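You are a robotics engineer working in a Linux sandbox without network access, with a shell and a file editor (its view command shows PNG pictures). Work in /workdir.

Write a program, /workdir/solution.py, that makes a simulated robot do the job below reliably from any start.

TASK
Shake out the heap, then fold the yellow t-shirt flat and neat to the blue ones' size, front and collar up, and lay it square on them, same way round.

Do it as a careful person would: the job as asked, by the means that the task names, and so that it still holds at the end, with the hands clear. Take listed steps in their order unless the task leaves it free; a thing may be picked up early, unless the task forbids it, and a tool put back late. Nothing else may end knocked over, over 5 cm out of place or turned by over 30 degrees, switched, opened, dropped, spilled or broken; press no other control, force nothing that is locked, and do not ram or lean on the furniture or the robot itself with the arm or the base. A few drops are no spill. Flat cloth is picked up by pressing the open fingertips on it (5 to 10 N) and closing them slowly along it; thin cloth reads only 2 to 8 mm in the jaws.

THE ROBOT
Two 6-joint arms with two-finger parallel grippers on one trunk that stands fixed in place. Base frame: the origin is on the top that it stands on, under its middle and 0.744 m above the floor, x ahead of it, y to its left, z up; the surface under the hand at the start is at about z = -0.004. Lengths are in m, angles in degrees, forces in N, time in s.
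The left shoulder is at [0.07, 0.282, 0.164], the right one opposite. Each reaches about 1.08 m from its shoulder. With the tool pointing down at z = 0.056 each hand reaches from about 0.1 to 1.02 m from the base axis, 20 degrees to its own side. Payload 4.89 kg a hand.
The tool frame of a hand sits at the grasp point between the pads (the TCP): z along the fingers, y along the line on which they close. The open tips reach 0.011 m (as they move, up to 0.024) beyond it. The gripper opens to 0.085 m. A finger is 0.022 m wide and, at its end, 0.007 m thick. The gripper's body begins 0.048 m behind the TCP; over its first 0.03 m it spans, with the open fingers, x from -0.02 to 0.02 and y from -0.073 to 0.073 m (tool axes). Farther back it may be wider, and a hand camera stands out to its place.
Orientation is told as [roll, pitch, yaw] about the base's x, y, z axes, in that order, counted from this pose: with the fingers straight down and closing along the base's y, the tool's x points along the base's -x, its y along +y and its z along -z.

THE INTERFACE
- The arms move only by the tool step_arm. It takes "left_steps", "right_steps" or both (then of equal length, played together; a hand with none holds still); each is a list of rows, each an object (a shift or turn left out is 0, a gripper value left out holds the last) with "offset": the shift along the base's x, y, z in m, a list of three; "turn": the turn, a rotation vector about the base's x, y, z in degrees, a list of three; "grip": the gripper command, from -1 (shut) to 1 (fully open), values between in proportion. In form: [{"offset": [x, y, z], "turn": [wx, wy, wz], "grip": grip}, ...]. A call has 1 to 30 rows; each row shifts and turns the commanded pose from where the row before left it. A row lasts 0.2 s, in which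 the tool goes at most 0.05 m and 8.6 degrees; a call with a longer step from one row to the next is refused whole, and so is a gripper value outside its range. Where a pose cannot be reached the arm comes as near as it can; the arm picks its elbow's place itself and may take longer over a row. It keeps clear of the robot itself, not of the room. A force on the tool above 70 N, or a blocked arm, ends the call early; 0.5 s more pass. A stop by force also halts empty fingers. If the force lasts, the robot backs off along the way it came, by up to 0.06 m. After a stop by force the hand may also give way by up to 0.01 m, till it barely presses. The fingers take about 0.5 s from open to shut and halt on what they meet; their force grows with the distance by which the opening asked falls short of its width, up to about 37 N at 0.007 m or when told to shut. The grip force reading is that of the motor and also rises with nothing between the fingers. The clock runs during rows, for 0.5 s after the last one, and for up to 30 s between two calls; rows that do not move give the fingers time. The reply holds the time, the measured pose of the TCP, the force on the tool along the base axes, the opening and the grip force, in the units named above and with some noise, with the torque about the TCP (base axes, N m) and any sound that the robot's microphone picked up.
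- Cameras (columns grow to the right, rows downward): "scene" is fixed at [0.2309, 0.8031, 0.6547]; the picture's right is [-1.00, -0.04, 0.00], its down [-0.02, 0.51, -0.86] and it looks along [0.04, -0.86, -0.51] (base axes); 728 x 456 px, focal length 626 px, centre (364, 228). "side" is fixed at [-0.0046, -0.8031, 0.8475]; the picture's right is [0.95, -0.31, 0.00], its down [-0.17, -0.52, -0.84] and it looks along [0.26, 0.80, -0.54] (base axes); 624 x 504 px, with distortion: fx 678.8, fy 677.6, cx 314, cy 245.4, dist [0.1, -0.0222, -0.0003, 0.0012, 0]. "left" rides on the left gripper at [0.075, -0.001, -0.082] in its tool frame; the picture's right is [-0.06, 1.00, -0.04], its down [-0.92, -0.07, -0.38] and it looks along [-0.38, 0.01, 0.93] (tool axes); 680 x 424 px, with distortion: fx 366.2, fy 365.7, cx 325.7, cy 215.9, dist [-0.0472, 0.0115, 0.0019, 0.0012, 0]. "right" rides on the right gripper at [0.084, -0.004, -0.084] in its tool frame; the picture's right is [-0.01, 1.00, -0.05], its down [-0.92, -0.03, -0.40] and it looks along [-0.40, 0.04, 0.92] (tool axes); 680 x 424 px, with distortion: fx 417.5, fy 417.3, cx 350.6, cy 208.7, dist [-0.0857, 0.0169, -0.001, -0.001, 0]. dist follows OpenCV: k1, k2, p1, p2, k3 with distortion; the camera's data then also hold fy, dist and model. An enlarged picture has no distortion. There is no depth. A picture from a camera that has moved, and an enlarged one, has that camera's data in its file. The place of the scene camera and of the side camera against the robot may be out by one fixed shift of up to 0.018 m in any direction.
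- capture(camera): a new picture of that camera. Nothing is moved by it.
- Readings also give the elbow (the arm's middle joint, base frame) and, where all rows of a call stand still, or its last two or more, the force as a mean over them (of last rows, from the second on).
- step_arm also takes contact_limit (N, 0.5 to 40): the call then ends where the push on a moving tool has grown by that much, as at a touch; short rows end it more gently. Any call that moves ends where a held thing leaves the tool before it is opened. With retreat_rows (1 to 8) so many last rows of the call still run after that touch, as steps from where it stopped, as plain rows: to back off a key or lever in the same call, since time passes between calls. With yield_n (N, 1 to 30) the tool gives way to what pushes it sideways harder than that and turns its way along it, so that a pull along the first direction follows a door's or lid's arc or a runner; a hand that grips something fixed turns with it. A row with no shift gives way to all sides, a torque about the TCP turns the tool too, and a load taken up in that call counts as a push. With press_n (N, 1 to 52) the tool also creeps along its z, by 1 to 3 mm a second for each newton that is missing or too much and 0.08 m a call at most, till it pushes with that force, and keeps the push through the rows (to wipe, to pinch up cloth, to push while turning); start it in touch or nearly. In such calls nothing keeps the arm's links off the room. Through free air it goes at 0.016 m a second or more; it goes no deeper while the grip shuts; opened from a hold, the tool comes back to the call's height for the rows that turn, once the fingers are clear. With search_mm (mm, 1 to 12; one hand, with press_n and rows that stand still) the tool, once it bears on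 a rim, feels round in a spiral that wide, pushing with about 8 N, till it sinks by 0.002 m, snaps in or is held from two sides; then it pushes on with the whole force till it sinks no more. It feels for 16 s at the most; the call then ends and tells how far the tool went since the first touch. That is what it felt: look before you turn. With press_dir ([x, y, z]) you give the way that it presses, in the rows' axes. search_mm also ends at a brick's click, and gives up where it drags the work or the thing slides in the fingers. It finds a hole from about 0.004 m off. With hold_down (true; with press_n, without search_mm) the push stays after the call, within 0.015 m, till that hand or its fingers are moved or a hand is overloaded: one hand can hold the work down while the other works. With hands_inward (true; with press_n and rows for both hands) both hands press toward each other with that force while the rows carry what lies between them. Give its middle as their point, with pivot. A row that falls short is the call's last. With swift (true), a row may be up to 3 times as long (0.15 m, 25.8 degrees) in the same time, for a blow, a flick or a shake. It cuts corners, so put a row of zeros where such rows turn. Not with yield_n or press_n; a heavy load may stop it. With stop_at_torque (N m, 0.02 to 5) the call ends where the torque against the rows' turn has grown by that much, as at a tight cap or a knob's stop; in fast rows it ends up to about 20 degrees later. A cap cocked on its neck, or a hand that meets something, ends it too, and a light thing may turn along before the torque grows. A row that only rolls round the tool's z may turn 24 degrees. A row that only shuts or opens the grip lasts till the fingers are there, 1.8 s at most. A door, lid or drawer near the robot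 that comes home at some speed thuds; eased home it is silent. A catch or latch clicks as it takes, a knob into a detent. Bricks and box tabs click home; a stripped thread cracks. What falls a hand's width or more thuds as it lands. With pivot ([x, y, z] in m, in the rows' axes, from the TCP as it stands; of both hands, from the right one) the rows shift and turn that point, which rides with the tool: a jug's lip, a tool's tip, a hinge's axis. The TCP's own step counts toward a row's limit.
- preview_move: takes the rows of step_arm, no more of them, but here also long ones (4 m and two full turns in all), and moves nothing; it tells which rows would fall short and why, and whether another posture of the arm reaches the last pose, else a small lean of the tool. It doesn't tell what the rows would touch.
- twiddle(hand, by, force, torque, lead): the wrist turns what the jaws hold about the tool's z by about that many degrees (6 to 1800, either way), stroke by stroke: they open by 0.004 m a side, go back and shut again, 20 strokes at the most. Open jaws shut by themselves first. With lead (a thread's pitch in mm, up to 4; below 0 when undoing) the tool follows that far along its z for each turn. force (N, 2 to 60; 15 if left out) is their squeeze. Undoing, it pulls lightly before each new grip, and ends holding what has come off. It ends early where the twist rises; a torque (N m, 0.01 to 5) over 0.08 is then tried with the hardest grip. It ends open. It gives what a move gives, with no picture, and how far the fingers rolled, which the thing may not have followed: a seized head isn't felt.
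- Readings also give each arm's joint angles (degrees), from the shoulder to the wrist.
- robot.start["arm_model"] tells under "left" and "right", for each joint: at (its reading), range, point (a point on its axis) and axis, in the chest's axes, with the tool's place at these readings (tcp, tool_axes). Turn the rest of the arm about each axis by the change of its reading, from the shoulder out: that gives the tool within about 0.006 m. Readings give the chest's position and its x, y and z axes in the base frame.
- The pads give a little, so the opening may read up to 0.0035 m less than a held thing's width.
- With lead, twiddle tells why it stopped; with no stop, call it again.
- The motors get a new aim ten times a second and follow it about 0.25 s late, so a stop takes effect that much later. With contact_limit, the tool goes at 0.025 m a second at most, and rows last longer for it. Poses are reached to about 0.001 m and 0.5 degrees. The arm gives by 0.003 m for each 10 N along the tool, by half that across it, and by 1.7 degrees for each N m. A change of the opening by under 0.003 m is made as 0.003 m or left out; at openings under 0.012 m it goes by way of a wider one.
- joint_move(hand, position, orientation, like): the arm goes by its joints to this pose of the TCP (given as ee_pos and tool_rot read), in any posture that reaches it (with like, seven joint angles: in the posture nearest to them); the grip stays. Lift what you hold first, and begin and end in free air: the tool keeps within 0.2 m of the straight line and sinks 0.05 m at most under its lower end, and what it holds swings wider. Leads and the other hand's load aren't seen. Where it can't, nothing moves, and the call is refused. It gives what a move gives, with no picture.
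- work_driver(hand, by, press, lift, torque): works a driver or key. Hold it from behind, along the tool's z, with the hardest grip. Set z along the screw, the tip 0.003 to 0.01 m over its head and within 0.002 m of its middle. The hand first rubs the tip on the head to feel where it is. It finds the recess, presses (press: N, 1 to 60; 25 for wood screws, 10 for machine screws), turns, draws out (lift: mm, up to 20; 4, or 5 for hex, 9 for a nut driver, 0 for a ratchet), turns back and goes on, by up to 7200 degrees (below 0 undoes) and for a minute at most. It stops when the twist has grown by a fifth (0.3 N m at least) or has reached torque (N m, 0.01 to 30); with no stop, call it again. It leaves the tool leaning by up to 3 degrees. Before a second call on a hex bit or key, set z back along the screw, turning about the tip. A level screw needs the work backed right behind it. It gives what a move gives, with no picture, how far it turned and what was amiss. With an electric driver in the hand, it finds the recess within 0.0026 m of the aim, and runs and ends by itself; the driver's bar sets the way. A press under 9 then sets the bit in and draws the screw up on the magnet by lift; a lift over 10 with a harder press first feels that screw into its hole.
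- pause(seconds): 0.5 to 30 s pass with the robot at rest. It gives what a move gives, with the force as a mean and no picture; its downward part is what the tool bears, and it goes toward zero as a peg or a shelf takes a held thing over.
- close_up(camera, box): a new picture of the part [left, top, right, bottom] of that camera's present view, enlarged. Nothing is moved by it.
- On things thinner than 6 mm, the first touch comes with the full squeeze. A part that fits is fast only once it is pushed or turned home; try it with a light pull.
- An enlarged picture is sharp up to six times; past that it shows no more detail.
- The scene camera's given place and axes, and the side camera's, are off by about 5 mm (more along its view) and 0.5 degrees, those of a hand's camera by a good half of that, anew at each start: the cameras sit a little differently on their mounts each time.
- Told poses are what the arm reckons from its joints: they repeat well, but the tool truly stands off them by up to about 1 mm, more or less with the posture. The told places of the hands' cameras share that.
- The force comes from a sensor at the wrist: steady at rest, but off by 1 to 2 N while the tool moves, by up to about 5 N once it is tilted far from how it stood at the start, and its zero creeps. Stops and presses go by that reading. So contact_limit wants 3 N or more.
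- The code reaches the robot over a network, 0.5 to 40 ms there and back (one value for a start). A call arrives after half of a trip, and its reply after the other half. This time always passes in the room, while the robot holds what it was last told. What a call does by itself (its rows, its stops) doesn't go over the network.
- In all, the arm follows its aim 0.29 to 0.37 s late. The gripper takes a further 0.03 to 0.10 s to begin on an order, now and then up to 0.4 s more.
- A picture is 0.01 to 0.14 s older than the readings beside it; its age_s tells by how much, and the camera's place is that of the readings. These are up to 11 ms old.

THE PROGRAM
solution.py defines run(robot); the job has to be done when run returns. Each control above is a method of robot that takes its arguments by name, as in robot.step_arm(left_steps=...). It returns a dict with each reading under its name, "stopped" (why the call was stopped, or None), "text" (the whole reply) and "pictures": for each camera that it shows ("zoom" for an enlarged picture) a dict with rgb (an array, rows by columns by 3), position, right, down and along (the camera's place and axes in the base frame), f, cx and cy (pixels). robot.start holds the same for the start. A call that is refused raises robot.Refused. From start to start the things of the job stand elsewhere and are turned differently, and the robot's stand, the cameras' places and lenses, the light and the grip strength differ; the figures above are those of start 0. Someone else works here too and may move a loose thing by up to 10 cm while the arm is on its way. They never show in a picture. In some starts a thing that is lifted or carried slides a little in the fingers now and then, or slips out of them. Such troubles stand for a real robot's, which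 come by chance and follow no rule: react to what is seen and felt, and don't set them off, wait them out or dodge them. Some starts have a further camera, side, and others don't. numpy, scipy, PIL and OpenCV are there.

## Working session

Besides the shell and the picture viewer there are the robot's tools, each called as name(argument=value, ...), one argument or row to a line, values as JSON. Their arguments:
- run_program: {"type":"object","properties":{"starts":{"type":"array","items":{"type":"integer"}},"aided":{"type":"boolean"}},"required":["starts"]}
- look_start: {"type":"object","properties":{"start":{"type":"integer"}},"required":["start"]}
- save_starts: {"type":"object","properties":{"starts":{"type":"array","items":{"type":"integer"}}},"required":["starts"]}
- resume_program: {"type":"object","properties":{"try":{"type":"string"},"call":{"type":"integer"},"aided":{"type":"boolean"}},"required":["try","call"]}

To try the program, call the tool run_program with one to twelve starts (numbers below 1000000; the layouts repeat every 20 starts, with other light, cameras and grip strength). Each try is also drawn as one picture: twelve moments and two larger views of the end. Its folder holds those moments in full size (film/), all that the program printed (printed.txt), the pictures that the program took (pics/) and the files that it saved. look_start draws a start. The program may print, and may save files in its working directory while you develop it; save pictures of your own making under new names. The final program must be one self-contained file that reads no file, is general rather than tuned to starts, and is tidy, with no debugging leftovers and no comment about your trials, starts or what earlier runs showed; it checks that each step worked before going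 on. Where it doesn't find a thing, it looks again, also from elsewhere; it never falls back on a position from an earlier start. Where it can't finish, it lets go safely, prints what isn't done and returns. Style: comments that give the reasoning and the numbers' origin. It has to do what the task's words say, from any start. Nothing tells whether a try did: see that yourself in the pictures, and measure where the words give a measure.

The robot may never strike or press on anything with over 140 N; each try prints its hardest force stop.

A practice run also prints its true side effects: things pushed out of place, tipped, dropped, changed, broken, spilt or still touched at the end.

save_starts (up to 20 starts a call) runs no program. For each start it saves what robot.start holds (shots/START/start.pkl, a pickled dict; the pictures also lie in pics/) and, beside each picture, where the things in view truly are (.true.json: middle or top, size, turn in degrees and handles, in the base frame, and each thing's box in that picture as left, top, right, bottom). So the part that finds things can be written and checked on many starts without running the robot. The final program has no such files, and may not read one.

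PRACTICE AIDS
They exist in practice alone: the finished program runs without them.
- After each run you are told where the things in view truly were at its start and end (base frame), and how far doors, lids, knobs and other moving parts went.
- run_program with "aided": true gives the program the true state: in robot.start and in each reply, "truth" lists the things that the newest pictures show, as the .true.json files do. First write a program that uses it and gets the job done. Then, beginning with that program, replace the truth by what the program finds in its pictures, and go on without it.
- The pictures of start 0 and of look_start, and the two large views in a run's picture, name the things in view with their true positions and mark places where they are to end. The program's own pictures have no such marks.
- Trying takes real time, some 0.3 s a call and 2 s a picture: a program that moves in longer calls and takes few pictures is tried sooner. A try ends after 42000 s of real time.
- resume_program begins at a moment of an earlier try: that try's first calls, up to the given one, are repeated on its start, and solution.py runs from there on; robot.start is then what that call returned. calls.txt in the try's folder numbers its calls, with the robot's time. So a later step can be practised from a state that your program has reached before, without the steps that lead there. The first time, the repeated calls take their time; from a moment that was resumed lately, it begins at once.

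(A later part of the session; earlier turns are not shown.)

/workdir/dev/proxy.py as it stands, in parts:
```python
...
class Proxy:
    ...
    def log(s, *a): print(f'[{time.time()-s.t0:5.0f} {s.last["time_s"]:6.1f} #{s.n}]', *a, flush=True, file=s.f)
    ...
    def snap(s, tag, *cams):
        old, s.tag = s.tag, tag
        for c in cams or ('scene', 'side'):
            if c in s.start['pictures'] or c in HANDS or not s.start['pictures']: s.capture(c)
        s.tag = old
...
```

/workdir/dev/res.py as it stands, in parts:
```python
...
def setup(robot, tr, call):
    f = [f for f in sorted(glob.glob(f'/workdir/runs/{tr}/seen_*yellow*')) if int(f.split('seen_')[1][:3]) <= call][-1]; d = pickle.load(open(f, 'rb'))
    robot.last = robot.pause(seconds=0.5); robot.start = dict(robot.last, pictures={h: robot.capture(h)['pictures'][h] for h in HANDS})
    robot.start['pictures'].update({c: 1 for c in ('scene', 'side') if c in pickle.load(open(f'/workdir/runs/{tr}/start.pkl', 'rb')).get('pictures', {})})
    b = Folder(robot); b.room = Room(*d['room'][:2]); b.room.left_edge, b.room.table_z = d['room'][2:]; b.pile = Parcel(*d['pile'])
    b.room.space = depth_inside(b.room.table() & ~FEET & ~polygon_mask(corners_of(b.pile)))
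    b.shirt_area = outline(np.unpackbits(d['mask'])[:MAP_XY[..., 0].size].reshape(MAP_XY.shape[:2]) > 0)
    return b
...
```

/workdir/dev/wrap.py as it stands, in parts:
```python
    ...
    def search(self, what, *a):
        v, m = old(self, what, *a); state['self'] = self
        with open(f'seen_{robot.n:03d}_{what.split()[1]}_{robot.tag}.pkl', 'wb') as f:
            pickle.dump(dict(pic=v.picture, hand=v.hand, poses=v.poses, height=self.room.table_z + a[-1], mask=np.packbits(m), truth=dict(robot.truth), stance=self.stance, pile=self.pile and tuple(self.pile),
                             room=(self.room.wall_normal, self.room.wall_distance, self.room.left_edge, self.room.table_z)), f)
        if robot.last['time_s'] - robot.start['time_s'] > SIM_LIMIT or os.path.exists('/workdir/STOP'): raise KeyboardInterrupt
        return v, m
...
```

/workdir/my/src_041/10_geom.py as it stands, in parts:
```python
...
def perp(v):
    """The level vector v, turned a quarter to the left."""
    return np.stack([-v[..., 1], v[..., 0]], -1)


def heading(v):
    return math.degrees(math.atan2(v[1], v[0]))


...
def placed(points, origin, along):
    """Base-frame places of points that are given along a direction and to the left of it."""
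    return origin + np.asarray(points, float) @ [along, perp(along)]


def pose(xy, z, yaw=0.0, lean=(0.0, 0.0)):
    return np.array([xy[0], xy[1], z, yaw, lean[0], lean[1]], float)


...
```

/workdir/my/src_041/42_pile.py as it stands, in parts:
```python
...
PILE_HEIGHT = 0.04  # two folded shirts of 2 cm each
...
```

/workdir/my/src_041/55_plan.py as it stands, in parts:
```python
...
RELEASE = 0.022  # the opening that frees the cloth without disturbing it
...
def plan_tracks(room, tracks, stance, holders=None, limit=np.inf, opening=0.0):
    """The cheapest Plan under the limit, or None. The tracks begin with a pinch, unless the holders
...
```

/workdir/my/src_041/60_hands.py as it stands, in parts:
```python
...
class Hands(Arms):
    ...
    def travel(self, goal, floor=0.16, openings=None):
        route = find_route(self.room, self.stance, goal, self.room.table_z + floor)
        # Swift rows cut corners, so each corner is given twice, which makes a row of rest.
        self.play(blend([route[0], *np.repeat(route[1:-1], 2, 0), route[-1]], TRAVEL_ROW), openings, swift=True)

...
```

```bash
cd /workdir && sed -n 80,100p runs/042_start243/log.txt | cut -c1-300; python - <<'E'
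import pickle,glob
for f in sorted(glob.glob('runs/042_start243/seen_0[0-6]*')):
    d=pickle.load(open(f,'rb'))
    print(f, type(d), list(d.keys()) if isinstance(d,dict) else len(d))
    break
E
cat dev/wrap.py | head -120
```

```text
[  420  105.8 #53] == pinch False cpu 0.0
[  420  105.8 #53] !! spread_by_ends Missed()
[  423  108.0 #54]   6r swift=True l:[0.456,0.3492,0.2485] F[0.1,0.1,-0.5] o48.0 r:[0.4282,0.0553,0.3769] F[-0.1,-0.4,-1.9] o85.2 R[[0.1,-0.2,-10.3],[-0.7,20.2,-0.2]]
[  423  108.0 #55]   cap right spread_by_ends [[0.346, 0.069, 0.011], [0.438, 0.33, 0.002], [0.355, 0.017, -0.001], [0.291, -0.096, -0.005]] [0.455, -0.106, 0.006] 0.52 0.038
[  425  108.0 #55] >> spread_by_ends [0.259, 0.966]
[  426  108.0 #55] == best_laying [[4.82, ['left', 'right'], '<(11, 2, 6)>'], [[[[0.449, 0.343], [0.216, 0.976], 0.04, 0.0], [[0.373, -0.226], [-0.52, -0.854], 0.04, 0.0]], [0.464, 0.049], [0.996, 0.089]]] cpu 0.2
[  429  111.1 #56]   6r swift=True l:[0.4496,0.3318,0.0648] F[0.2,0.3,0.4] o60.0 r:[0.3771,-0.2183,0.0657] F[0.3,-0.6,0.4] o60.4 R[[0.2,-0.1,-12.5],[0.0,-0.2,-31.4]]
[  454  113.3 #57]   3r l:[0.4495,0.3325,0.0151] F[-0.1,-0.5,2.5] o60.4 r:[0.3766,-0.2185,0.0162] F[0.1,-0.3,0.8] o60.4 R[[0.1,-0.2,-12.5],[0.0,-0.2,-31.4]]
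[  469  114.2 #58]   1r l:[0.4496,0.3324,0.0149] F[0.2,-0.3,3.1] o60.4 r:[0.3766,-0.2187,0.0142] F[0.0,-0.2,1.0] o60.4 R[[0.0,-0.2,-12.5],[0.0,-0.2,-31.4]]
[  483  115.1 #59]   1r l:[0.4497,0.3324,0.0146] F[-0.7,0.3,5.5] o60.8 r:[0.3767,-0.2186,0.0135] F[0.0,0.0,1.4] o60.4 R[[-0.1,-0.2,-12.5],[-0.1,-0.2,-31.4]]
[  509  116.5 #60]   5r l:[0.4444,0.3134,0.0203] F[0.8,-1.4,3.4] o4.4 r:[0.3863,-0.2031,0.0173] F[1.1,0.5,2.4] o0.0 stops so far: 1, the hardest at 100 N stopped in row 5 (right hand): the force on the tool passed its limit at 100 N (the readings are from after the stop); the commanded pose is now t
[  509  116.5 #60] !! pinch Failed('stopped in row 5 (right hand): the force on the tool passed its limit at 100 N (the readings are from after the stop); the commanded pose is now the measured one')
[  509  116.5 #60] !! spread_by_ends Failed('stopped in row 5 (right hand): the force on the tool passed its limit at 100 N (the readings are from after the stop); the commanded pose is now the measured one')
[  509  116.5 #60] >> free_the_hands
[  523  117.4 #61]   1r l:[0.4445,0.3143,0.0201] F[0.3,-1.0,3.8] o3.6 r:[0.3858,-0.2034,0.0173] F[0.4,-0.2,0.4] o0.0 stops so far: 1, the hardest at 100 N R[[-0.6,-0.1,-12.6],[-0.3,0.0,-31.3]]
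[  538  118.7 #62]   1r l:[0.4445,0.3142,0.0192] F[0.2,0.3,0.6] o43.6 r:[0.3858,-0.2035,0.0171] F[0.1,-0.5,0.1] o44.4 stops so far: 1, the hardest at 100 N R[[-0.6,-0.1,-12.6],[-0.3,0.0,-31.3]]
[  551  120.8 #63]   2r l:[0.4448,0.314,0.0891] F[0.1,0.1,-0.1] o43.6 r:[0.3868,-0.2028,0.0868] F[0.2,-0.3,-0.9] o44.4 stops so far: 1, the hardest at 100 N R[[-0.2,-0.1,-12.6],[-0.3,0.0,-31.3]]
[  551  120.8 #63] == free_the_hands [0.0, 0.0] cpu 0.0
[  552  122.8 #64]   6r swift=True l:[0.454,0.3515,0.2488] F[0.1,0.2,-0.1] o43.6 r:[0.4291,0.0549,0.3762] F[-0.1,-0.4,-2.1] o85.2 stops so far: 1, the hardest at 100 N R[[0.1,0.0,-9.9],[-1.1,20.2,0.0]]
[  553  122.8 #65]   cap right free_the_hands [[0.345, 0.072, 0.009], [0.443, 0.327, 0.004], [0.356, 0.018, -0.001], [0.292, -0.095, -0.005]] [0.457, -0.103, 0.006] 0.52 0.038
[  553  122.8 #65] >> draw_out [0.0, 0.0] 0.04
runs/042_start243/seen_006_blue_.pkl <class 'dict'> ['pic', 'hand', 'poses', 'height', 'mask', 'truth', 'stance', 'pile', 'room']

# ---- development wrapper: logs and keeps what the program saw
import traceback
_run = run
def _short(x):
    if isinstance(x, np.ndarray): return np.round(x, 3).tolist() if x.size < 13 else f'<{x.shape}>'
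    if isinstance(x, (float, np.floating)): return round(float(x), 3)
    if isinstance(x, (tuple, list)): return [_short(y) for y in x] if len(x) < 8 else f'<{len(x)}>'
    return x if isinstance(x, (int, str, bool, type(None), np.bool_)) else type(x).__name__
def run(robot):
    robot = Proxy(robot); G = globals(); state = {}
    def traced(owner, name, tag=False):
        f = G[name] if owner is None else getattr(owner, name)
        def g(*a, **k):
            t = time.process_time()
            if tag: robot.tag = name; robot.log('>>', name, *[_short(x) for x in a[1:] if not isinstance(x, View) and not (isinstance(x, np.ndarray) and x.size > 12)])
            try: r = f(*a, **k)
            except Exception as e: robot.log('!!', name, repr(e)); raise
            robot.log('==', name, _short(r), f'cpu {time.process_time() - t:.1f}'); return r
        G.__setitem__(name, g) if owner is None else setattr(owner, name, g)
    for n in TRACE_F: traced(None, n)
    for n in TRACE_M: traced(Folder, n)
    for n in TRACE_T: traced(Folder, n, True)
    old = Folder.search
    def search(self, what, *a):
        v, m = old(self, what, *a); state['self'] = self
        with open(f'seen_{robot.n:03d}_{what.split()[1]}_{robot.tag}.pkl', 'wb') as f:
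            pickle.dump(dict(pic=v.picture, hand=v.hand, poses=v.poses, height=self.room.table_z + a[-1], mask=np.packbits(m), truth=dict(robot.truth), stance=self.stance, pile=self.pile and tuple(self.pile),
                             room=(self.room.wall_normal, self.room.wall_distance, self.room.left_edge, self.room.table_z)), f)
        if robot.last['time_s'] - robot.start['time_s'] > SIM_LIMIT or os.path.exists('/workdir/STOP'): raise KeyboardInterrupt
        return v, m
    Folder.search = search
    for n, cams in SNAPS.items():
        def mk(f, n=n, cams=cams):
            def g(self, *a, **k):
                try: return f(self, *a, **k)
                finally: robot.snap(n, *cams)
            return g
        setattr(Folder, n, mk(getattr(Folder, n)))
    follow = Folder.follow
    def follow2(self, *a, **k):
        follow(self, *a, **k)
        if robot.tag == 'stack' and robot.truth and (self.holds_cloth('left') or len(a) > 2): robot.snap('stage', 'right', 'side')
    if STAGES: Folder.follow = follow2
    if ONCE:
        def work(self):
            self.insist(self.survey, 3, 300)
            self.fold_and_check()
        Folder.work = work
    try:
        G.get('dev_run', _run)(robot)
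        if 'dev_run' not in G and 'oblique' in G: oblique(state['self'], robot, state['self'].pile.middle, 0.04, 'obl')
    except KeyboardInterrupt: robot.log('TIME LIMIT')
    except Exception: robot.log('EXC', traceback.format_exc())
    robot.log('END')
TRACE_F = ['shift_between', 'find_collar', 'fit_pile', 'crease_area', 'folded_square', 'check_on_pile']
TRACE_M = ['best_laying', 'pull_taut', 'ready_to_fold', 'pinch']
TRACE_T = ['calibrate', 'draw_out', 'spread_by_ends', 'lay_flat', 'free_the_hands', 'fold', 'stack']
SNAPS = {}
SIM_LIMIT = 480
ONCE = True
STAGES = False
```

```bash
cd /workdir && grep -l "passed its limit" runs/*/log.txt; for r in $(grep -l "passed its limit" runs/0[2-4]*/log.txt); do echo $r; grep -n "passed its limit" -B5 $r | grep -v "!!" | head -8 | cut -c1-250; done
```

```text
runs/005_start25/log.txt
runs/005_start45/log.txt
runs/014_start61/log.txt
runs/031_start121/log.txt
runs/036_start144/log.txt
runs/042_start243/log.txt
runs/031_start121/log.txt
193-[ 1835  274.0 #125] == spread_by_ends None cpu 0.2
194-[ 1835  274.0 #125] >> draw_out [-0.259, -0.966] 0.028
195-[ 1835  274.0 #125] == best_laying [[0.335, ['left'], '<(11, 2, 6)>'], [[[[0.345, 0.551], [0.009, 1.0], 0.028, 0.0]], [0.236, 0.053], [-0.259, -0.966]]] cpu 0.0
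196-[ 1837  277.1 #126]   7r swift=True l:[0.3434,0.5464,0.064] F[-0.3,0.5,1.0] o48.3 r:[0.4941,-0.1704,0.2502] F[-0.3,0.1,0.3] o22.1
197-[ 1842  278.4 #127]   3r l:[0.3437,0.5471,0.0171] F[-2.8,-1.4,12.6] o49.1 r:[0.494,-0.1703,0.2502] F[-0.3,0.1,0.1] o22.1
198:[ 1851  279.6 #128]   5r l:[0.3448,0.5381,0.022] F[1.0,0.9,3.5] o2.3 r:[0.494,-0.1704,0.2502] F[0.0,-0.4,-0.2] o22.1 stops so far: 1, the hardest at 101 N stopped in row 4 (left hand): the force on the tool passed its limit at 101 N (the readings
runs/036_start144/log.txt
207-[ 1926  299.8 #139] >> lay_flat [[0.289, 0.243], [0.825, -0.564], 1.004, '<(168,)>', '<(168,)>'] False True
208-[ 1928  299.8 #139] == best_laying [[19.485, ['right', 'left'], '<(11, 2, 6)>'], [[[[0.376, 0.363], [-0.557, 0.831], 0.028, 0.0], [[0.242, 0.111], [-0.976, 0.218], 0.028, 0.0]], [0.228, -0.016], [-0.534, -0.846]]] cpu 1.6
209-[ 1931  305.7 #140]   15r swift=True l:[0.2295,0.1149,0.0698] F[0.0,-0.6,0.7] o48.4 r:[0.3786,0.3591,0.0648] F[-0.1,0.5,-0.2] o47.6
210-[ 1936  307.0 #141]   3r l:[0.2392,0.112,0.0219] F[0.0,-0.2,0.6] o48.4 r:[0.3789,0.3599,0.0179] F[-1.1,-0.5,4.8] o48.0
211-[ 1944  307.8 #142]   1r l:[0.2389,0.1121,0.0215] F[-1.1,0.7,5.7] o48.4 r:[0.3788,0.36,0.0179] F[-1.2,-0.6,4.9] o48.0
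212:[ 1955  309.0 #143]   5r l:[0.2484,0.1105,0.0181] F[-0.1,-0.3,1.1] o2.0 r:[0.3852,0.3512,0.0211] F[-0.5,-0.8,1.6] o2.8 stops so far: 1, the hardest at 76 N stopped in row 4 (left hand): the force on the tool passed its limit at 76 N (the readings
runs/042_start243/log.txt
85-[  426  108.0 #55] == best_laying [[4.82, ['left', 'right'], '<(11, 2, 6)>'], [[[[0.449, 0.343], [0.216, 0.976], 0.04, 0.0], [[0.373, -0.226], [-0.52, -0.854], 0.04, 0.0]], [0.464, 0.049], [0.996, 0.089]]] cpu 0.2
86-[  429  111.1 #56]   6r swift=True l:[0.4496,0.3318,0.0648] F[0.2,0.3,0.4] o60.0 r:[0.3771,-0.2183,0.0657] F[0.3,-0.6,0.4] o60.4 R[[0.2,-0.1,-12.5],[0.0,-0.2,-31.4]]
87-[  454  113.3 #57]   3r l:[0.4495,0.3325,0.0151] F[-0.1,-0.5,2.5] o60.4 r:[0.3766,-0.2185,0.0162] F[0.1,-0.3,0.8] o60.4 R[[0.1,-0.2,-12.5],[0.0,-0.2,-31.4]]
88-[  469  114.2 #58]   1r l:[0.4496,0.3324,0.0149] F[0.2,-0.3,3.1] o60.4 r:[0.3766,-0.2187,0.0142] F[0.0,-0.2,1.0] o60.4 R[[0.0,-0.2,-12.5],[0.0,-0.2,-31.4]]
89-[  483  115.1 #59]   1r l:[0.4497,0.3324,0.0146] F[-0.7,0.3,5.5] o60.8 r:[0.3767,-0.2186,0.0135] F[0.0,0.0,1.4] o60.4 R[[-0.1,-0.2,-12.5],[-0.1,-0.2,-31.4]]
90:[  509  116.5 #60]   5r l:[0.4444,0.3134,0.0203] F[0.8,-1.4,3.4] o4.4 r:[0.3863,-0.2031,0.0173] F[1.1,0.5,2.4] o0.0 stops so far: 1, the hardest at 100 N stopped in row 5 (right hand): the force on the tool passed its limit at 100 N (the readings 
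```

```bash
cd /workdir && cat > dev/t80.py <<'E'
import re,sys,glob,math,numpy as np
def reach(o): return math.sqrt(0.0571**2-(o/2-0.0054)**2)-0.0324
P=re.compile(r'#(\d+)\]\s+(\d+)r (.*?)l:\[(.*?)\] F\[(.*?)\] o([\d.]+) r:\[(.*?)\] F\[(.*?)\] o([\d.]+)')
rows=[]
for f in sorted(sum([glob.glob(f'runs/{r}_*/log.txt') for r in sys.argv[1:]],[])):
    L=open(f).read().split('\n'); calls=[]; tz=None; tag=''
    for l in L:
        m=P.search(l)
        if '>>' in l: tag=l.split('>>')[1].split()[0]
        if m:
            c=dict(n=int(m[1]),r=int(m[2]),opt=m[3],p=[eval(m[4]),eval(m[7])],F=[eval(m[5]),eval(m[8])],o=[float(m[6]),float(m[9])]); calls.append(c)
            if 'contact_limit=4' in l: 
                i=int(c['p'][1][2]<c['p'][0][2]); tz=c['p'][i][2]-reach(0.04)
        if '== pinch' in l:
            ok='True' in l
            k=len(calls)-1 if ok else len(calls)-3
            sh=calls[k]; j=k-1
            while calls[j]['r']==1: j-=1
            ab=calls[j-1]
            for i in (0,1):
                if ab['p'][i][2]-calls[j]['p'][i][2]>0.02:
                    fs=[round(c['F'][i][2]-ab['F'][i][2],1) for c in calls[j:k]]
                    d=sum(min(np.clip(x,5,8)-x,5) for x in fs)*0.3
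                    rows.append((f[5:17],sh['n'],tag,i,ab['o'][i],fs,round(d,1),round((calls[k-1]['p'][i][2]-reach(ab['o'][i]/1e3)-tz)*1e3,1),sh['o'][i],sh['F'][i][2]))
d=np.array([r[6] for r in rows]); o=np.array([r[8] for r in rows])
for a,b in ((-20,-2),(-2,-0.01),(-0.01,0.01),(0.01,1),(1,2),(2,3),(3,9)):
    s=(d>=a)&(d<b); print(a,b,s.sum(),(o[s]<0.5).sum())
for r in rows:
    if r[6]>=1.8 or r[8]<0.5: print(r)
E
python dev/t80.py 040 041 042
```

```text
-20 -2 2 0
-2 -0.01 84 1
-0.01 0.01 229 1
0.01 1 255 3
1 2 98 0
2 3 35 1
3 9 25 1
('040_start201', 27, 'draw_out', 0, 59.8, [-0.2, 0.1, 0.6], np.float64(4.3), 8.1, 3.5, 14.3)
('040_start201', 58, 'lay_flat', 0, 48.3, [0.6, 2.2, 5.1], np.float64(2.2), 3.4, 3.2, 1.3)
('040_start201', 58, 'lay_flat', 1, 48.6, [-0.5, 1.9, 4.4], np.float64(2.6), 6.3, 2.4, 3.8)
('040_start201', 80, 'lay_flat', 0, 48.3, [1.5, 2.6], np.float64(1.8), 2.1, 2.4, 1.3)
('040_start202', 99, 'fold', 0, 50.4, [0.2, 0.5, 3.0], np.float64(3.4), 10.0, 2.4, 2.8)
('040_start203', 90, 'lay_flat', 1, 48.0, [1.0, 2.8], np.float64(1.9), 1.6, 2.4, 0.9)
('040_start203', 102, 'lay_flat', 1, 48.4, [0.5, 2.8], np.float64(2.0), 1.9, 4.1, 2.1)
('040_start203', 115, 'lay_flat', 0, 48.0, [0.6, 3.6, 3.6], np.float64(2.2), 2.0, 2.8, 1.5)
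('040_start203', 115, 'lay_flat', 1, 47.6, [0.8, 1.2, 4.3], np.float64(2.6), 1.3, 2.8, 1.3)
('040_start204', 55, 'lay_flat', 0, 48.4, [1.4, 2.6], np.float64(1.8), 3.6, 2.4, 1.4)
('040_start204', 78, 'fold', 0, 48.4, [3.5], np.float64(0.4), 7.7, 0.0, 0.1)
('040_start204', 85, 'fold', 0, 48.4, [2.6], np.float64(0.7), 7.8, 0.0, 0.1)
('040_start204', 109, 'fold', 0, 48.4, [-0.1, 3.0], np.float64(2.1), 9.8, 3.6, 3.3)
('040_start205', 101, 'lay_flat', 0, 48.3, [-0.1, -0.2, 3.4], np.float64(3.5), 8.1, 2.4, 1.7)
('040_start205', 143, 'stack', 0, 54.7, [0.9, 1.8, 1.6], np.float64(3.2), 7.3, 7.7, 13.0)
('040_start209', 27, 'draw_out', 0, 60.3, [1.3, 1.9, 4.0], np.float64(2.3), 3.4, 4.1, 4.6)
('040_start209', 69, 'lay_flat', 1, 48.4, [1.7, 2.3], np.float64(1.8), 2.8, 4.3, 1.5)
('040_start209', 81, 'fold', 0, 48.4, [0.5, 2.6], np.float64(2.1), 2.2, 3.2, 2.0)
('040_start209', 91, 'fold', 0, 48.0, [1.2, 2.8], np.float64(1.8), 2.3, 4.3, 0.3)
('040_start209', 91, 'fold', 1, 48.4, [1.3, 2.8], np.float64(1.8), 1.9, 3.6, -0.4)
('040_start209', 102, 'fold', 1, 56.4, [1.0, 1.1, 2.0], np.float64(3.3), 3.5, 2.4, 0.5)
('040_start212', 29, 'draw_out', 0, 59.9, [-0.4, 0.8, 3.7], np.float64(3.2), 3.1, 4.1, 2.9)
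('040_start212', 59, 'lay_flat', 1, 48.3, [0.1, 3.2], np.float64(2.0), 2.2, 3.2, 0.9)
('040_start212', 126, 'fold', 1, 49.7, [0.2, 0.0, 3.2], np.float64(3.5), 6.6, 2.4, 1.4)
('040_start214', 144, 'draw_out', 0, 48.1, [4.3], np.float64(0.2), 3.2, 0.0, 0.0)
('040_start214', 193, 'lay_flat', 0, 48.4, [0.1, 0.2, 4.5], np.float64(3.1), 4.2, 2.9, 2.3)
('040_start214', 217, 'lay_flat', 0, 48.4, [-0.3, 1.2, 5.0], np.float64(2.6), 6.0, 1.6, 2.1)
('040_start219', 84, 'fold', 0, 51.8, [-0.2, -0.3, 2.8], np.float64(3.7), 11.5, 3.5, 2.0)
('041_start220', 78, 'fold', 0, 47.6, [1.3, 2.1], np.float64(2.0), 2.6, 2.8, 1.9)
('041_start220', 88, 'fold', 0, 50.0, [0.5, 2.5], np.float64(2.1), 4.3, 3.6, 1.2)
('041_start221', 28, 'draw_out', 0, 60.0, [1.2, 2.3], np.float64(2.0), 5.1, 2.8, 4.2)
('041_start221', 156, 'stack', 1, 54.5, [0.2, 1.6, 3.5], np.float64(2.9), 12.6, 6.9, 5.0)
('041_start224', 44, 'draw_out', 0, 47.6, [8.2], np.float64(-0.1), 4.0, 0.0, 3.0)
('041_start224', 113, 'lay_flat', 1, 48.3, [0.5, 2.6], np.float64(2.1), 1.6, 2.7, 0.5)
('041_start224', 126, 'lay_flat', 1, 47.9, [0.5, 2.0, 4.7], np.float64(2.3), 2.5, 2.4, 0.7)
('041_start224', 184, 'draw_out', 0, 59.8, [0.4, 0.5, 0.7], np.float64(4.0), 45.3, 4.1, -0.3)
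('041_start224', 203, 'spread_by_ends', 1, 48.3, [0.9, 3.0], np.float64(1.8), 1.9, 3.7, -0.2)
('041_start224', 215, 'lay_flat', 1, 48.3, [0.4, 2.2], np.float64(2.2), 2.9, 2.4, -0.8)
('041_start224', 288, 'draw_out', 0, 59.8, [0.5, 0.6, 0.7], np.float64(4.0), 46.8, 8.5, 0.1)
('041_start224', 318, 'spread_by_ends', 1, 48.3, [0.9, 2.3], np.float64(2.0), 2.8, 2.4, -0.2)
('041_start224', 331, 'lay_flat', 1, 48.3, [0.2, 1.6, 2.6], np.float64(3.2), 1.8, 2.4, -0.9)
('041_start229', 75, 'fold', 0, 48.0, [0.5, 3.6], np.float64(1.8), 7.4, 2.0, 1.6)
('041_start229', 87, 'fold', 0, 49.1, [-0.1, 2.7], np.float64(2.2), 9.9, 2.9, 3.0)
('041_start231', 89, 'fold', 0, 48.4, [1.4, 2.1], np.float64(2.0), 2.6, 2.3, 1.9)
('041_start231', 100, 'fold', 1, 54.4, [0.8, 1.9, 4.0], np.float64(2.5), 4.1, 3.2, 3.2)
('041_start233', 68, 'lay_flat', 1, 48.0, [1.7, 2.2], np.float64(1.8), 3.0, 4.0, 0.7)
('041_start235', 58, 'lay_flat', 1, 48.2, [0.8, 1.6, 4.2], np.float64(2.5), 3.1, 2.9, 2.2)
('041_start235', 71, 'lay_flat', 1, 48.2, [0.8, 1.9, 4.0], np.float64(2.5), 2.9, 3.6, 2.4)
('041_start237', 86, 'fold', 1, 52.4, [-0.1, 2.0, 2.5], np.float64(3.2), 3.0, 2.4, 2.6)
('041_start238', 68, 'fold', 0, 48.3, [-0.1, 3.7, 6.6], np.float64(1.9), 11.2, 2.4, 1.7)
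('041_start238', 68, 'fold', 1, 48.3, [0.0, 1.2, 3.2], np.float64(3.2), 0.7, 3.5, 2.1)
('041_start238', 78, 'fold', 1, 48.3, [0.6, 2.1], np.float64(2.2), 1.6, 2.4, 1.1)
('041_start238', 115, 'draw_out', 1, 60.5, [0.8, 0.5, 0.9], np.float64(3.8), 47.6, 2.4, -0.4)
('041_start238', 146, 'lay_flat', 1, 48.8, [0.2, 0.7, 3.1], np.float64(3.3), 1.4, 2.9, 0.4)
('041_start238', 178, 'fold', 0, 48.3, [-1.0, 2.9], np.float64(2.1), 10.2, 3.2, -0.1)
('042_start240', 88, 'fold', 0, 48.4, [0.8, 3.2], np.float64(1.8), 2.1, 2.4, 0.7)
('042_start240', 99, 'fold', 0, 56.4, [1.1, 1.8, 3.3], np.float64(2.6), 4.6, 5.2, 4.1)
('042_start240', 99, 'fold', 1, 50.4, [0.8, 0.9, 2.9], np.float64(3.1), 2.3, 1.6, 0.0)
('042_start243', 44, 'draw_out', 0, 48.0, [0.6, 2.8], np.float64(2.0), 0.1, 0.0, 0.6)
('042_start243', 51, 'spread_by_ends', 1, 48.0, [5.4], np.float64(0.0), 2.5, 0.0, -0.1)
('042_start243', 99, 'draw_out', 0, 48.0, [0.4, 1.2, 2.8], np.float64(3.2), 0.2, 0.0, 0.5)
('042_start243', 178, 'lay_flat', 1, 48.4, [1.4, 2.1], np.float64(2.0), 1.3, 3.2, 1.9)
('042_start244', 88, 'fold', 0, 47.6, [1.5, 2.6], np.float64(1.8), 3.0, 3.1, -0.2)
('042_start244', 97, 'fold', 0, 48.0, [-0.1, -0.1, 4.0], np.float64(3.3), 7.8, 3.9, 6.1)
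('042_start244', 108, 'stack', 0, 56.6, [0.2, 0.1, 0.4], np.float64(4.3), 8.4, 8.2, 11.0)
('042_start245', 74, 'lay_flat', 0, 48.4, [0.1, 1.3, 2.4], np.float64(3.4), 8.2, 1.6, 0.5)
('042_start245', 104, 'fold', 0, 52.0, [0.8, 0.6, 0.9], np.float64(3.8), 7.5, 3.6, 0.8)
('042_start246', 116, 'stack', 0, 55.7, [0.7, 0.7, 0.9], np.float64(3.8), 5.6, 7.3, 13.6)
('042_start248', 119, 'lay_flat', 0, 47.9, [0.5, 3.5], np.float64(1.8), 3.9, 4.0, 1.9)
('042_start248', 119, 'lay_flat', 1, 47.9, [-0.8, 2.3], np.float64(2.3), 4.9, 2.0, 2.5)
('042_start248', 142, 'lay_flat', 0, 48.5, [0.4, 2.5], np.float64(2.1), 7.8, 3.3, 0.1)
('042_start248', 163, 'fold', 1, 47.5, [0.4, 1.8, 6.0], np.float64(2.3), 2.8, 2.0, 1.1)
('042_start248', 175, 'fold', 1, 46.9, [1.1, 2.3], np.float64(2.0), 2.6, 4.3, -1.5)
('042_start252', 29, 'draw_out', 0, 60.0, [0.3, 1.9, 2.8], np.float64(3.0), 3.8, 3.6, 3.6)
('042_start252', 99, 'stack', 1, 55.3, [-0.3, -0.5, 0.8], np.float64(4.3), 5.5, 6.8, 13.3)
('042_start254', 67, 'fold', 0, 48.5, [0.4, 3.4], np.float64(1.9), 3.2, 4.3, 0.4)
('042_start254', 83, 'fold', 0, 40.9, [-0.5, 2.1], np.float64(2.4), 6.2, 3.3, -1.0)
('042_start258', 150, 'fold', 0, 48.4, [0.6, 2.4], np.float64(2.1), 2.5, 2.9, 0.9)
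('042_start258', 160, 'fold', 0, 51.2, [0.7, 2.7], np.float64(2.0), 4.3, 3.1, 2.8)
```

```bash
cd /workdir && cat dev/res.py dev/build.sh dev/proxy.py; sed -n '/#10[5-9]\]/,$p' runs/042_start244/log.txt | cut -c1-250
```

```text
import glob
def setup(robot, tr, call):
    f = [f for f in sorted(glob.glob(f'/workdir/runs/{tr}/seen_*yellow*')) if int(f.split('seen_')[1][:3]) <= call][-1]; d = pickle.load(open(f, 'rb'))
    robot.last = robot.pause(seconds=0.5); robot.start = dict(robot.last, pictures={h: robot.capture(h)['pictures'][h] for h in HANDS})
    robot.start['pictures'].update({c: 1 for c in ('scene', 'side') if c in pickle.load(open(f'/workdir/runs/{tr}/start.pkl', 'rb')).get('pictures', {})})
    b = Folder(robot); b.room = Room(*d['room'][:2]); b.room.left_edge, b.room.table_z = d['room'][2:]; b.pile = Parcel(*d['pile'])
    b.room.space = depth_inside(b.room.table() & ~FEET & ~polygon_mask(corners_of(b.pile)))
    b.shirt_area = outline(np.unpackbits(d['mask'])[:MAP_XY[..., 0].size].reshape(MAP_XY.shape[:2]) > 0)
    return b
def oblique(b, robot, xy, z, tag, n=2):
    """low views of a place, for judging the thickness"""
    done = []
    for a in (0, 90, 180, 270, 45, 135, 225, 315):
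        for hand in HANDS[::-1]:
            if a in done or len(done) >= n: continue
            t = np.array([*xy, z]); d = direction(heading(b.pile.up) + a)
            p = b.cameras[hand].aimed(np.array([t + [*(0.24 * d), 0.17]]), t, [wrap(heading(-d))])
            if b.room.arm_clearance(hand, p)[1][0] < 0.015: continue
            st = with_idle_hand(b.room, hand, p, b.stance, 0.15)
            if st is None: continue
            b.travel(st[0], 0.16, {hand: FULL_OPEN}); robot.snap(tag, hand); done.append(a)
cd /workdir && cat src/*.py dev/proxy.py dev/wrap.py "$@" > solution.py && python3 -c "import ast;ast.parse(open('/workdir/solution.py').read())"

import os, pickle, time
def start_no(): return int(os.getcwd().split('start')[-1].split('_')[0])
class Proxy:
    def __init__(s, r):
        s.r = r; s.start = r.start; s.Refused = r.Refused; s.t0 = time.time(); s.n = 0; s.f = open('log.txt', 'w'); s.last = r.start; s.tag = ''
        s.truth = {}; s.note(r.start)
        pickle.dump(r.start, open('start.pkl', 'wb'))
    def note(s, r):
        tr = r.get('truth') or []
        for t in tr:
            if 'yellow' in t['name']: s.truth['shirt'] = t
        bl = sorted([t for t in tr if 'blue' in t['name']], key=lambda t: -t['top_z'])
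        if bl: s.truth['pile'] = bl[0]
    def log(s, *a): print(f'[{time.time()-s.t0:5.0f} {s.last["time_s"]:6.1f} #{s.n}]', *a, flush=True, file=s.f)
    def step_arm(s, **kw):
        r = s.last = s.r.step_arm(**kw); s.n += 1
        n = len(kw.get('left_steps') or kw.get('right_steps'))
        extra = [l for l in r['text'].split('\n') if not l.startswith(('time_s', 'left_', 'right_', 'chest', 'left joints', 'right joints'))]
        s.log(f'  {n}r', *[f'{k}={v}' for k, v in kw.items() if 'steps' not in k], *[f"{h[0]}:{r[h+'_ee_pos']} F{r[h+'_ft_force']} o{r[h+'_opening']*1000:.1f}".replace(', ', ',') for h in HANDS], *extra, 'R' + str([r[h+'_tool_rot'] for h in HANDS]).replace(' ', ''))
        return r
    def preview_move(s, **kw):
        s.n += 1; return s.r.preview_move(**kw)
    def pause(s, **kw):
        s.n += 1; s.last = s.r.pause(**kw); return s.last
    def capture(s, camera):
        r = s.r.capture(camera=camera); s.n += 1; s.note(r)
        with open(f'cap_{s.n:03d}_{camera}_{s.tag}.pkl', 'wb') as f: pickle.dump({'pic': r['pictures'][camera], 'truth': r.get('truth'), 'last': {k: v for k, v in s.last.items() if k != 'pictures'}}, f)
        t = s.truth.get('shirt')
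        s.log('  cap', camera, s.tag, *([t['own_corners'], t['neck'], t['lies_open'], t['top_z']] if t and r.get('truth') else []))
        return r
    def snap(s, tag, *cams):
        old, s.tag = s.tag, tag
        for c in cams or ('scene', 'side'):
            if c in s.start['pictures'] or c in HANDS or not s.start['pictures']: s.capture(c)
        s.tag = old
    def close_up(s, camera, box):
        r = s.r.close_up(camera=camera, box=box); s.n += 1
        with open(f'cap_{s.n:03d}_{camera}_zoom{s.tag}.pkl', 'wb') as f: pickle.dump({'pic': r['pictures']['zoom'], 'truth': r.get('truth'), 'last': {k: v for k, v in s.last.items() if k != 'pictures'}}, f)
        s.log('  zoom', camera, box, r['pictures']['zoom']['rgb'].shape)
        return r
[ 1418  252.2 #105]   3r l:[0.3579,0.0502,0.0228] F[-0.2,-0.3,0.8] o56.6 r:[0.2288,0.1203,0.0196] F[0.3,-0.7,6.4] o52.6 R[[-10.4,9.8,-33.0],[-0.3,-19.1,-31.2]]
[ 1431  253.1 #106]   1r l:[0.3576,0.05,0.0216] F[-0.5,-0.5,0.7] o56.6 r:[0.2288,0.1203,0.0196] F[0.3,-0.7,6.5] o52.6 R[[-10.4,9.8,-33.0],[-0.3,-19.1,-31.2]]
[ 1443  253.9 #107]   1r l:[0.3578,0.0502,0.0204] F[-0.5,-0.4,1.0] o56.6 r:[0.2288,0.1203,0.0196] F[0.6,-0.7,6.7] o52.6 R[[-10.4,9.8,-33.0],[-0.3,-19.1,-31.2]]
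[ 1478  255.6 #108]   5r l:[0.3456,0.0284,0.0224] F[0.4,2.6,11.0] o8.2 r:[0.2169,0.1004,0.024] F[1.2,1.1,4.3] o7.0 R[[-10.3,9.6,-32.9],[0.5,-19.1,-31.3]]
[ 1478  255.6 #108] == pinch True cpu 0.1
[ 1534  259.2 #109]   14r swift=True l:[0.4352,-0.3097,0.2773] F[-0.5,0.5,-0.6] o7.0 r:[0.3917,-0.1737,0.2803] F[-0.9,-0.2,0.8] o6.2 R[[-0.3,-0.2,-77.0],[33.5,-15.2,-86.8]]
[ 1641  263.6 #110]   14r l:[0.2459,-0.3534,0.0718] F[0.2,0.4,1.0] o6.6 r:[0.1981,-0.2176,0.0762] F[-0.1,-0.1,0.9] o5.9 R[[-44.9,-0.2,-76.8],[0.1,-18.7,-77.2]]
[ 1668  265.4 #111]   5r l:[0.2415,-0.3547,0.1161] F[-0.4,-0.4,0.2] o60.8 r:[0.1713,-0.214,0.1203] F[0.1,-0.4,-0.9] o60.1 R[[-44.8,-0.2,-76.8],[0.1,-18.8,-77.1]]
[ 1708  272.3 #112]   26r swift=True l:[0.1964,0.0437,0.2506] F[-0.1,-0.2,-0.2] o60.8 r:[0.2016,-0.3302,0.1171] F[-0.4,0.1,-0.3] o44.1 R[[0.1,-0.2,-70.1],[31.8,-7.8,-172.3]]
[ 1712  276.2 #113]   16r l:[0.1965,0.0438,0.2514] F[0.0,-0.1,-0.3] o60.8 r:[0.1852,-0.2388,0.1578] F[0.6,-0.1,0.0] o44.1 R[[0.1,-0.2,-70.1],[10.2,-9.5,-168.7]]
[ 1716  282.1 #114]   25r swift=True l:[0.2468,-0.2847,0.1077] F[-0.1,-0.2,-0.4] o43.7 r:[0.0596,-0.9192,0.2512] F[-0.4,-0.1,0.1] o44.1 R[[-0.2,0.0,-166.8],[0.2,0.0,-90.2]]
[ 1736  285.5 #115]   14r l:[0.305,-0.2703,0.1583] F[0.0,-0.2,-0.4] o43.7 r:[0.0596,-0.9192,0.2512] F[0.0,-0.3,0.0] o44.1 R[[0.1,0.0,-166.7],[0.1,-0.1,-90.2]]
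[ 1736  285.5 #115] == stack None cpu 0.9
[ 1738  288.4 #116]   10r swift=True l:[0.2297,-0.0502,0.2508] F[0.0,-0.7,-0.5] o43.7 r:[0.323,-0.2932,0.3773] F[-0.5,0.0,0.3] o84.6 R[[-0.1,-0.1,-69.9],[3.1,20.4,-29.6]]
[ 1739  288.4 #117]   cap right stack [[0.376, -0.173, 0.041], [0.411, -0.299, 0.04], [0.298, -0.199, 0.039], [0.308, -0.109, 0.016]] [0.369, -0.127, 0.004] 0.24 0.075
[ 1739  288.4 #117] !! folded_square Failed('the folded shirt measures 0.186 by 0.262 m, not 0.211 by 0.177 m')
[ 1739  288.4 #117] !! check_on_pile Failed('the folded shirt measures 0.186 by 0.262 m, not 0.211 by 0.177 m')
[ 1741  290.8 #118]   2r swift=True l:[0.2294,-0.0514,0.2509] F[0.2,-0.5,-0.5] o43.7 r:[0.413,-0.2354,0.3724] F[0.2,0.0,-0.2] o84.6 R[[-0.1,0.0,-70.0],[-3.2,30.8,-31.1]]
[ 1741  290.8 #119]   cap right stack [[0.376, -0.173, 0.041], [0.411, -0.299, 0.04], [0.298, -0.199, 0.039], [0.308, -0.109, 0.016]] [0.369, -0.127, 0.004] 0.24 0.075
[ 1742  290.8 #119] !! folded_square Failed('the folded shirt measures 0.212 by 0.285 m, not 0.211 by 0.177 m')
[ 1742  290.8 #119] !! check_on_pile Failed('the folded shirt measures 0.212 by 0.285 m, not 0.211 by 0.177 m')
[ 1743  293.0 #120]   5r swift=True l:[0.4049,0.2194,0.251] F[0.2,-0.4,-0.1] o43.7 r:[0.2579,-0.1469,0.1867] F[0.4,-0.5,0.4] o84.6 R[[-0.1,-0.1,-30.0],[5.0,-34.2,-78.5]]
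[ 1744  293.0 #121]   cap right obl [[0.376, -0.173, 0.041], [0.411, -0.299, 0.04], [0.298, -0.199, 0.039], [0.308, -0.109, 0.016]] [0.369, -0.127, 0.004] 0.24 0.075
[ 1747  297.0 #122]   12r swift=True l:[0.4045,0.2193,0.251] F[0.0,-0.5,-0.1] o43.7 r:[0.3155,-0.402,0.1858] F[-0.3,0.0,0.8] o84.6 R[[0.0,-0.1,-30.2],[5.0,-34.0,101.1]]
[ 1747  297.0 #123]   cap right obl [[0.376, -0.173, 0.041], [0.411, -0.299, 0.04], [0.298, -0.199, 0.039], [0.308, -0.109, 0.016]] [0.369, -0.127, 0.004] 0.24 0.075
[ 1747  297.0 #123] END
```

View /workdir/runs/042_start244/film.png

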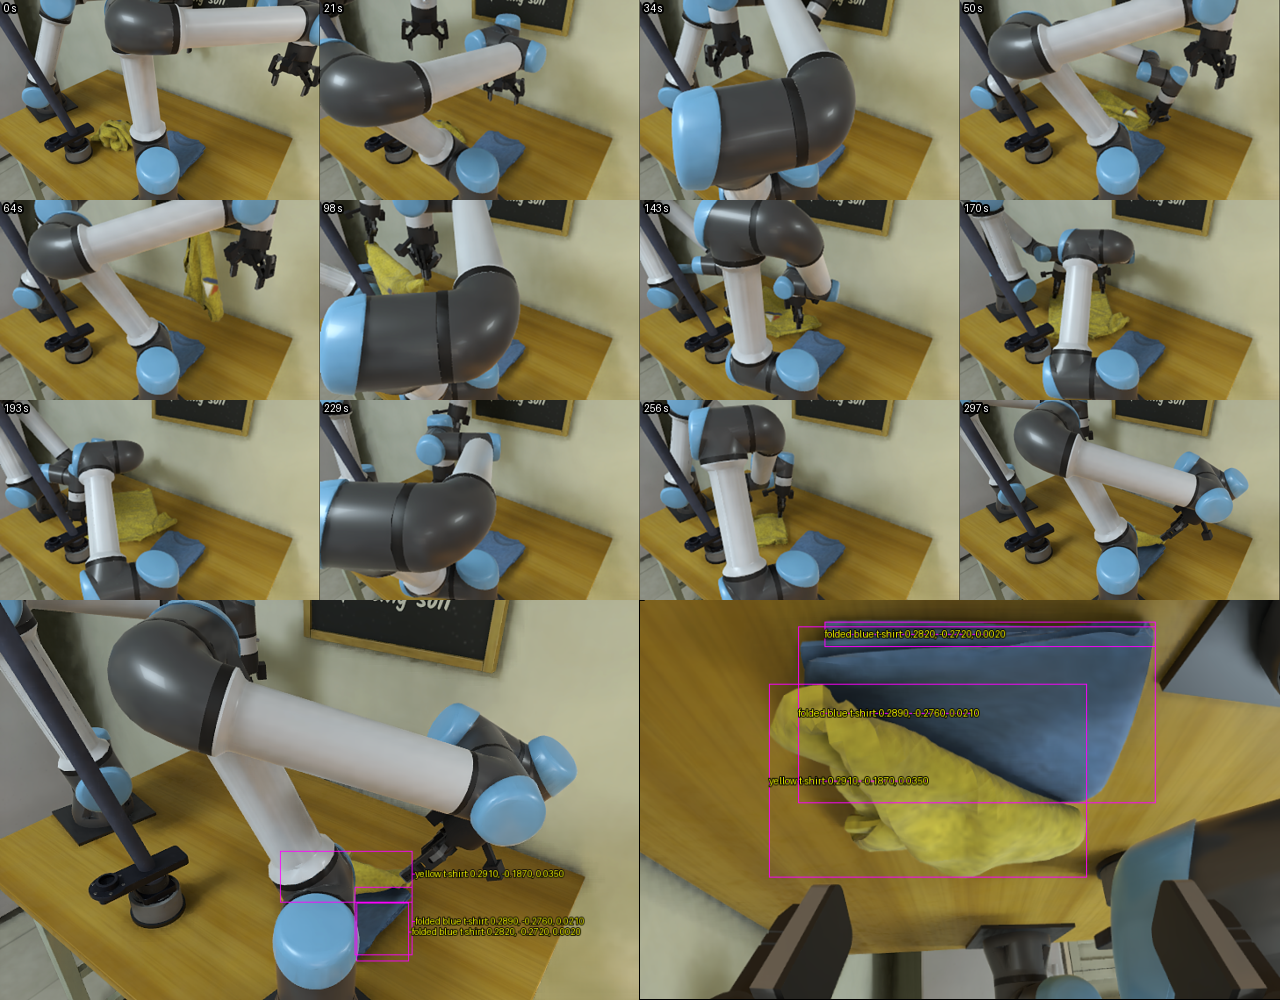

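```bash
cd /workdir && sed -n 109,114p runs/042_start244/calls.txt | cut -c1-600
cat > dev/x90.py <<'E'

def dev_run(robot):
    b = setup(robot, '042_start244', 111)
    robot.snap('rel', 'scene', 'side')
    parcel = b.pile
    middle, up, humps = b.pile.middle, b.pile.up, 0.016 - parcel.length / 2
    old = b.play
    def play(stances, *a, **k):
        robot.log('ROUTE', np.round(stances, 3).tolist())
        for i in range(0, len(stances), 3):
            old(stances[i:i + 3], *a, **k); robot.snap('way', 'left', 'right')
    b.play = play
    track = [pose(spot, b.room.table_z + PILE_HEIGHT + 0.006 + u, heading(perp(up)) - 90) for spot in placed([[humps, -0.048], [humps, 0.048]], middle, up) for u in (0.04, 0, 0, 0.04)]
    plan = plan_tracks(b.room, [track], b.stance, opening=2 * RELEASE)
    b.travel(plan.stances[0], 0.09, {plan.hands[0]: 2 * RELEASE})
E
sh dev/build.sh dev/res.py dev/x90.py
```

```text
109 259.2 s step_arm
110 263.6 s step_arm
111 265.4 s step_arm
112 272.3 s step_arm
113 276.2 s step_arm
114 282.1 s step_arm
```

resume_program(
  try="042_start244",
  call=111,
  aided=true,
)

```text
start 244: the program ran to its end; ended at 283 s after 38 calls; force stops 0; side effects: none; picture: runs/043_start244/film.png
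truly, at the start (base frame, m): yellow t-shirt middle [0.178, -0.03, 0.023], its own corners (two of the hem, then the upper outer ends) [[0.146, -0.041, 0.001], [0.172, -0.048, -0.006], [0.236, -0.117, -0.007], [0.152, 0.07, -0.006]], the middle of its top edge [0.222, -0.013, -0.006], 22% lying open
truly, at the end (base frame, m): yellow t-shirt middle [0.28, -0.283, 0.044], its own corners (two of the hem, then the upper outer ends) [[0.381, -0.196, 0.042], [0.402, -0.311, 0.04], [0.3, -0.223, 0.042], [0.311, -0.313, 0.044]], the middle of its top edge [0.384, -0.275, 0.047], 27% lying open; folded blue t-shirt middle [0.289, -0.276, 0.021]; folded blue t-shirt middle [0.282, -0.272, 0.002]
```

```bash
cd /workdir && cut -c1-2500 runs/043_start244/log.txt | grep -v " cap " ; python - <<'E'
import pickle,glob,cv2,numpy as np
fs=sorted(glob.glob('runs/043_start244/cap_*'))[:12]
ims=[]
for f in fs:
    im=cv2.resize(pickle.load(open(f,'rb'))['pic']['rgb'][...,::-1],(480,300)); cv2.putText(im,f.split('/')[-1],(4,16),0,0.5,(255,255,255),1); ims.append(im)
cv2.imwrite('my/m.png',np.vstack([np.hstack(ims[i:i+4]) for i in range(0,12,4)]))
E
```

```text
[    4  266.4 #5] ROUTE [[[0.241, -0.362, 0.121, -75.28, 43.78, 11.51], [0.17, -0.217, 0.117, -60.579, -4.719, 19.579]], [[0.241, -0.37, 0.125, -73.677, 43.881, 12.613], [0.168, -0.221, 0.114, -44.058, -5.218, 20.735]], [[0.241, -0.377, 0.13, -72.075, 43.983, 13.717], [0.166, -0.224, 0.111, -27.537, -5.718, 21.891]], [[0.241, -0.385, 0.135, -70.472, 44.085, 14.82], [0.164, -0.227, 0.108, -11.016, -6.217, 23.047]], [[0.241, -0.392, 0.139, -68.869, 44.187, 15.923], [0.162, -0.23, 0.105, 5.505, -6.717, 24.203]], [[0.241, -0.392, 0.139, -68.869, 44.187, 15.923], [0.162, -0.23, 0.105, 5.505, -6.717, 24.203]], [[0.255, -0.307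, 0.145, -65.434, 37.766, 13.404], [0.155, -0.234, 0.113, -4.233, -6.134, 24.02]], [[0.27, -0.221, 0.15, -61.999, 31.344, 10.884], [0.149, -0.238, 0.122, -13.971, -5.552, 23.838]], [[0.284, -0.136, 0.156, -58.564, 24.923, 8.364], [0.143, -0.241, 0.131, -23.709, -4.97, 23.655]], [[0.299, -0.05, 0.161, -55.129, 18.502, 5.844], [0.137, -0.245, 0.14, -33.447, -4.387, 23.472]], [[0.313, 0.035, 0.167, -51.694, 12.08, 3.324], [0.131, -0.249, 0.148, -43.185, -3.805, 23.289]], [[0.328, 0.121, 0.172, -48.259, 5.659, 0.804], [0.125, -0.252, 0.157, -52.923, -3.223, 23.107]], [[0.342, 0.207, 0.178, -44.824, -0.762, -1.716], [0.118, -0.256, 0.166, -62.661, -2.64, 22.924]], [[0.342, 0.207, 0.178, -44.824, -0.762, -1.716], [0.118, -0.256, 0.166, -62.661, -2.64, 22.924]], [[0.294, 0.142, 0.168, -55.039, -0.451, -2.099], [0.138, -0.232, 0.17, -70.471, -2.926, 22.139]], [[0.246, 0.078, 0.157, -65.254, -0.141, -2.482], [0.158, -0.209, 0.174, -78.28, -3.211, 21.354]], [[0.246, 0.078, 0.157, -65.254, -0.141, -2.482], [0.158, -0.209, 0.174, -78.28, -3.211, 21.354]], [[0.243, 0.076, 0.163, -65.55, -0.132, -2.327], [0.161, -0.216, 0.17, -61.325, -3.446, 21.908]], [[0.24, 0.074, 0.169, -65.847, -0.123, -2.172], [0.164, -0.224, 0.166, -44.37, -3.682, 22.461]], [[0.237, 0.072, 0.175, -66.144, -0.114, -2.017], [0.168, -0.231, 0.163, -27.415, -3.917, 23.014]], [[0.234, 0.07, 0.18, -66.44, -0.105, -1.862], [0.171, -0.238, 0.159, -10.46, -4.152, 23.567]], [[0.23, 0.067, 0.186, -66.737, -0.097, -1.706], [0.174, -0.246, 0.155, 6.495, -4.387, 24.12]], [[0.227, 0.065, 0.192, -67.034, -0.088, -1.551], [0.177, -0.253, 0.151, 23.45, -4.622, 24.674]], [[0.224, 0.063, 0.198, -67.33, -0.079, -1.396], [0.18, -0.26, 0.148, 40.405, -4.857, 25.227]], [[0.221, 0.061, 0.204, -67.627, -0.07, -1.241], [0.184, -0.268, 0.144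, 57.36, -5.092, 25.78]], [[0.218, 0.059, 0.209, -67.924, -0.061, -1.
[    5  267.9 #6]   3r swift=True l:[0.2407,-0.377,0.1297] F[-0.2,-0.7,0.3] o60.8 r:[0.1656,-0.2235,0.1106] F[-0.6,-0.2,0.1] o44.1 R[[-46.2,0.5,-72.6],[-17.1,-14.9,-25.2]]
[    7  270.1 #9]   3r swift=True l:[0.2418,-0.3925,0.1391] F[-0.3,-0.4,0.5] o60.8 r:[0.1616,-0.23,0.1051] F[0.6,-0.1,0.1] o44.1 R[[-47.1,1.0,-69.6],[-24.6,-4.2,6.2]]
[   10  272.3 #12]   3r swift=True l:[0.2856,-0.1365,0.1556] F[-0.4,-0.5,0.2] o60.8 r:[0.1422,-0.2415,0.1316] F[-0.4,0.2,0.4] o44.1 R[[-26.0,5.9,-60.1],[-20.0,-13.8,-21.2]]
[   12  273.6 #15]   3r swift=True l:[0.3294,0.1213,0.1726] F[-0.2,-0.4,-0.2] o60.8 r:[0.1238,-0.2534,0.1575] F[-0.4,-0.3,0.0] o44.1 R[[-5.3,3.2,-48.3],[-11.5,-20.3,-50.8]]
[   14  274.8 #18]   3r swift=True l:[0.2957,0.1426,0.1678] F[-0.2,-0.1,-0.3] o60.8 r:[0.1375,-0.2332,0.1704] F[-0.7,-1.6,-0.4] o44.1 R[[1.8,2.0,-55.1],[-5.0,-22.1,-69.5]]
[   17  277.0 #21]   3r swift=True l:[0.2436,0.077,0.1635] F[-0.1,0.2,-0.4] o60.8 r:[0.1601,-0.2172,0.1704] F[0.4,0.1,-0.1] o44.1 R[[1.0,2.4,-65.3],[-7.8,-21.0,-60.0]]
[   19  278.3 #24]   3r swift=True l:[0.2341,0.0701,0.1811] F[0.0,-0.1,-0.3] o60.8 r:[0.1695,-0.2393,0.1592] F[-0.4,0.1,-0.4] o44.1 R[[0.8,1.8,-66.3],[-22.3,-8.3,-8.9]]
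[   21  279.6 #27]   3r swift=True l:[0.2249,0.0633,0.1986] F[0.3,0.1,-0.7] o60.8 r:[0.1799,-0.2611,0.1482] F[0.6,-0.1,-0.4] o44.1 R[[0.4,1.5,-67.2],[-22.7,12.2,37.8]]
[   23  280.9 #30]   3r swift=True l:[0.2153,0.0574,0.2156] F[0.1,-0.2,-0.4] o60.8 r:[0.1889,-0.2826,0.1372] F[-0.6,0.4,0.2] o44.1 R[[0.6,1.1,-68.1],[-5.3,27.0,90.0]]
[   25  282.2 #33]   3r swift=True l:[0.2062,0.0513,0.2329] F[0.1,0.0,-0.5] o60.8 r:[0.1989,-0.305,0.1266] F[-0.1,-0.2,0.1] o44.1 R[[0.2,0.8,-69.2],[19.7,22.0,146.0]]
[   27  283.5 #36]   3r swift=True l:[0.1972,0.0446,0.2502] F[-0.1,-0.1,-0.7] o60.8 r:[0.2079,-0.3266,0.1155] F[-0.4,-0.4,-0.1] o44.1 R[[0.1,0.2,-70.0],[30.9,-0.1,-167.0]]
[   28  283.5 #38] END
```

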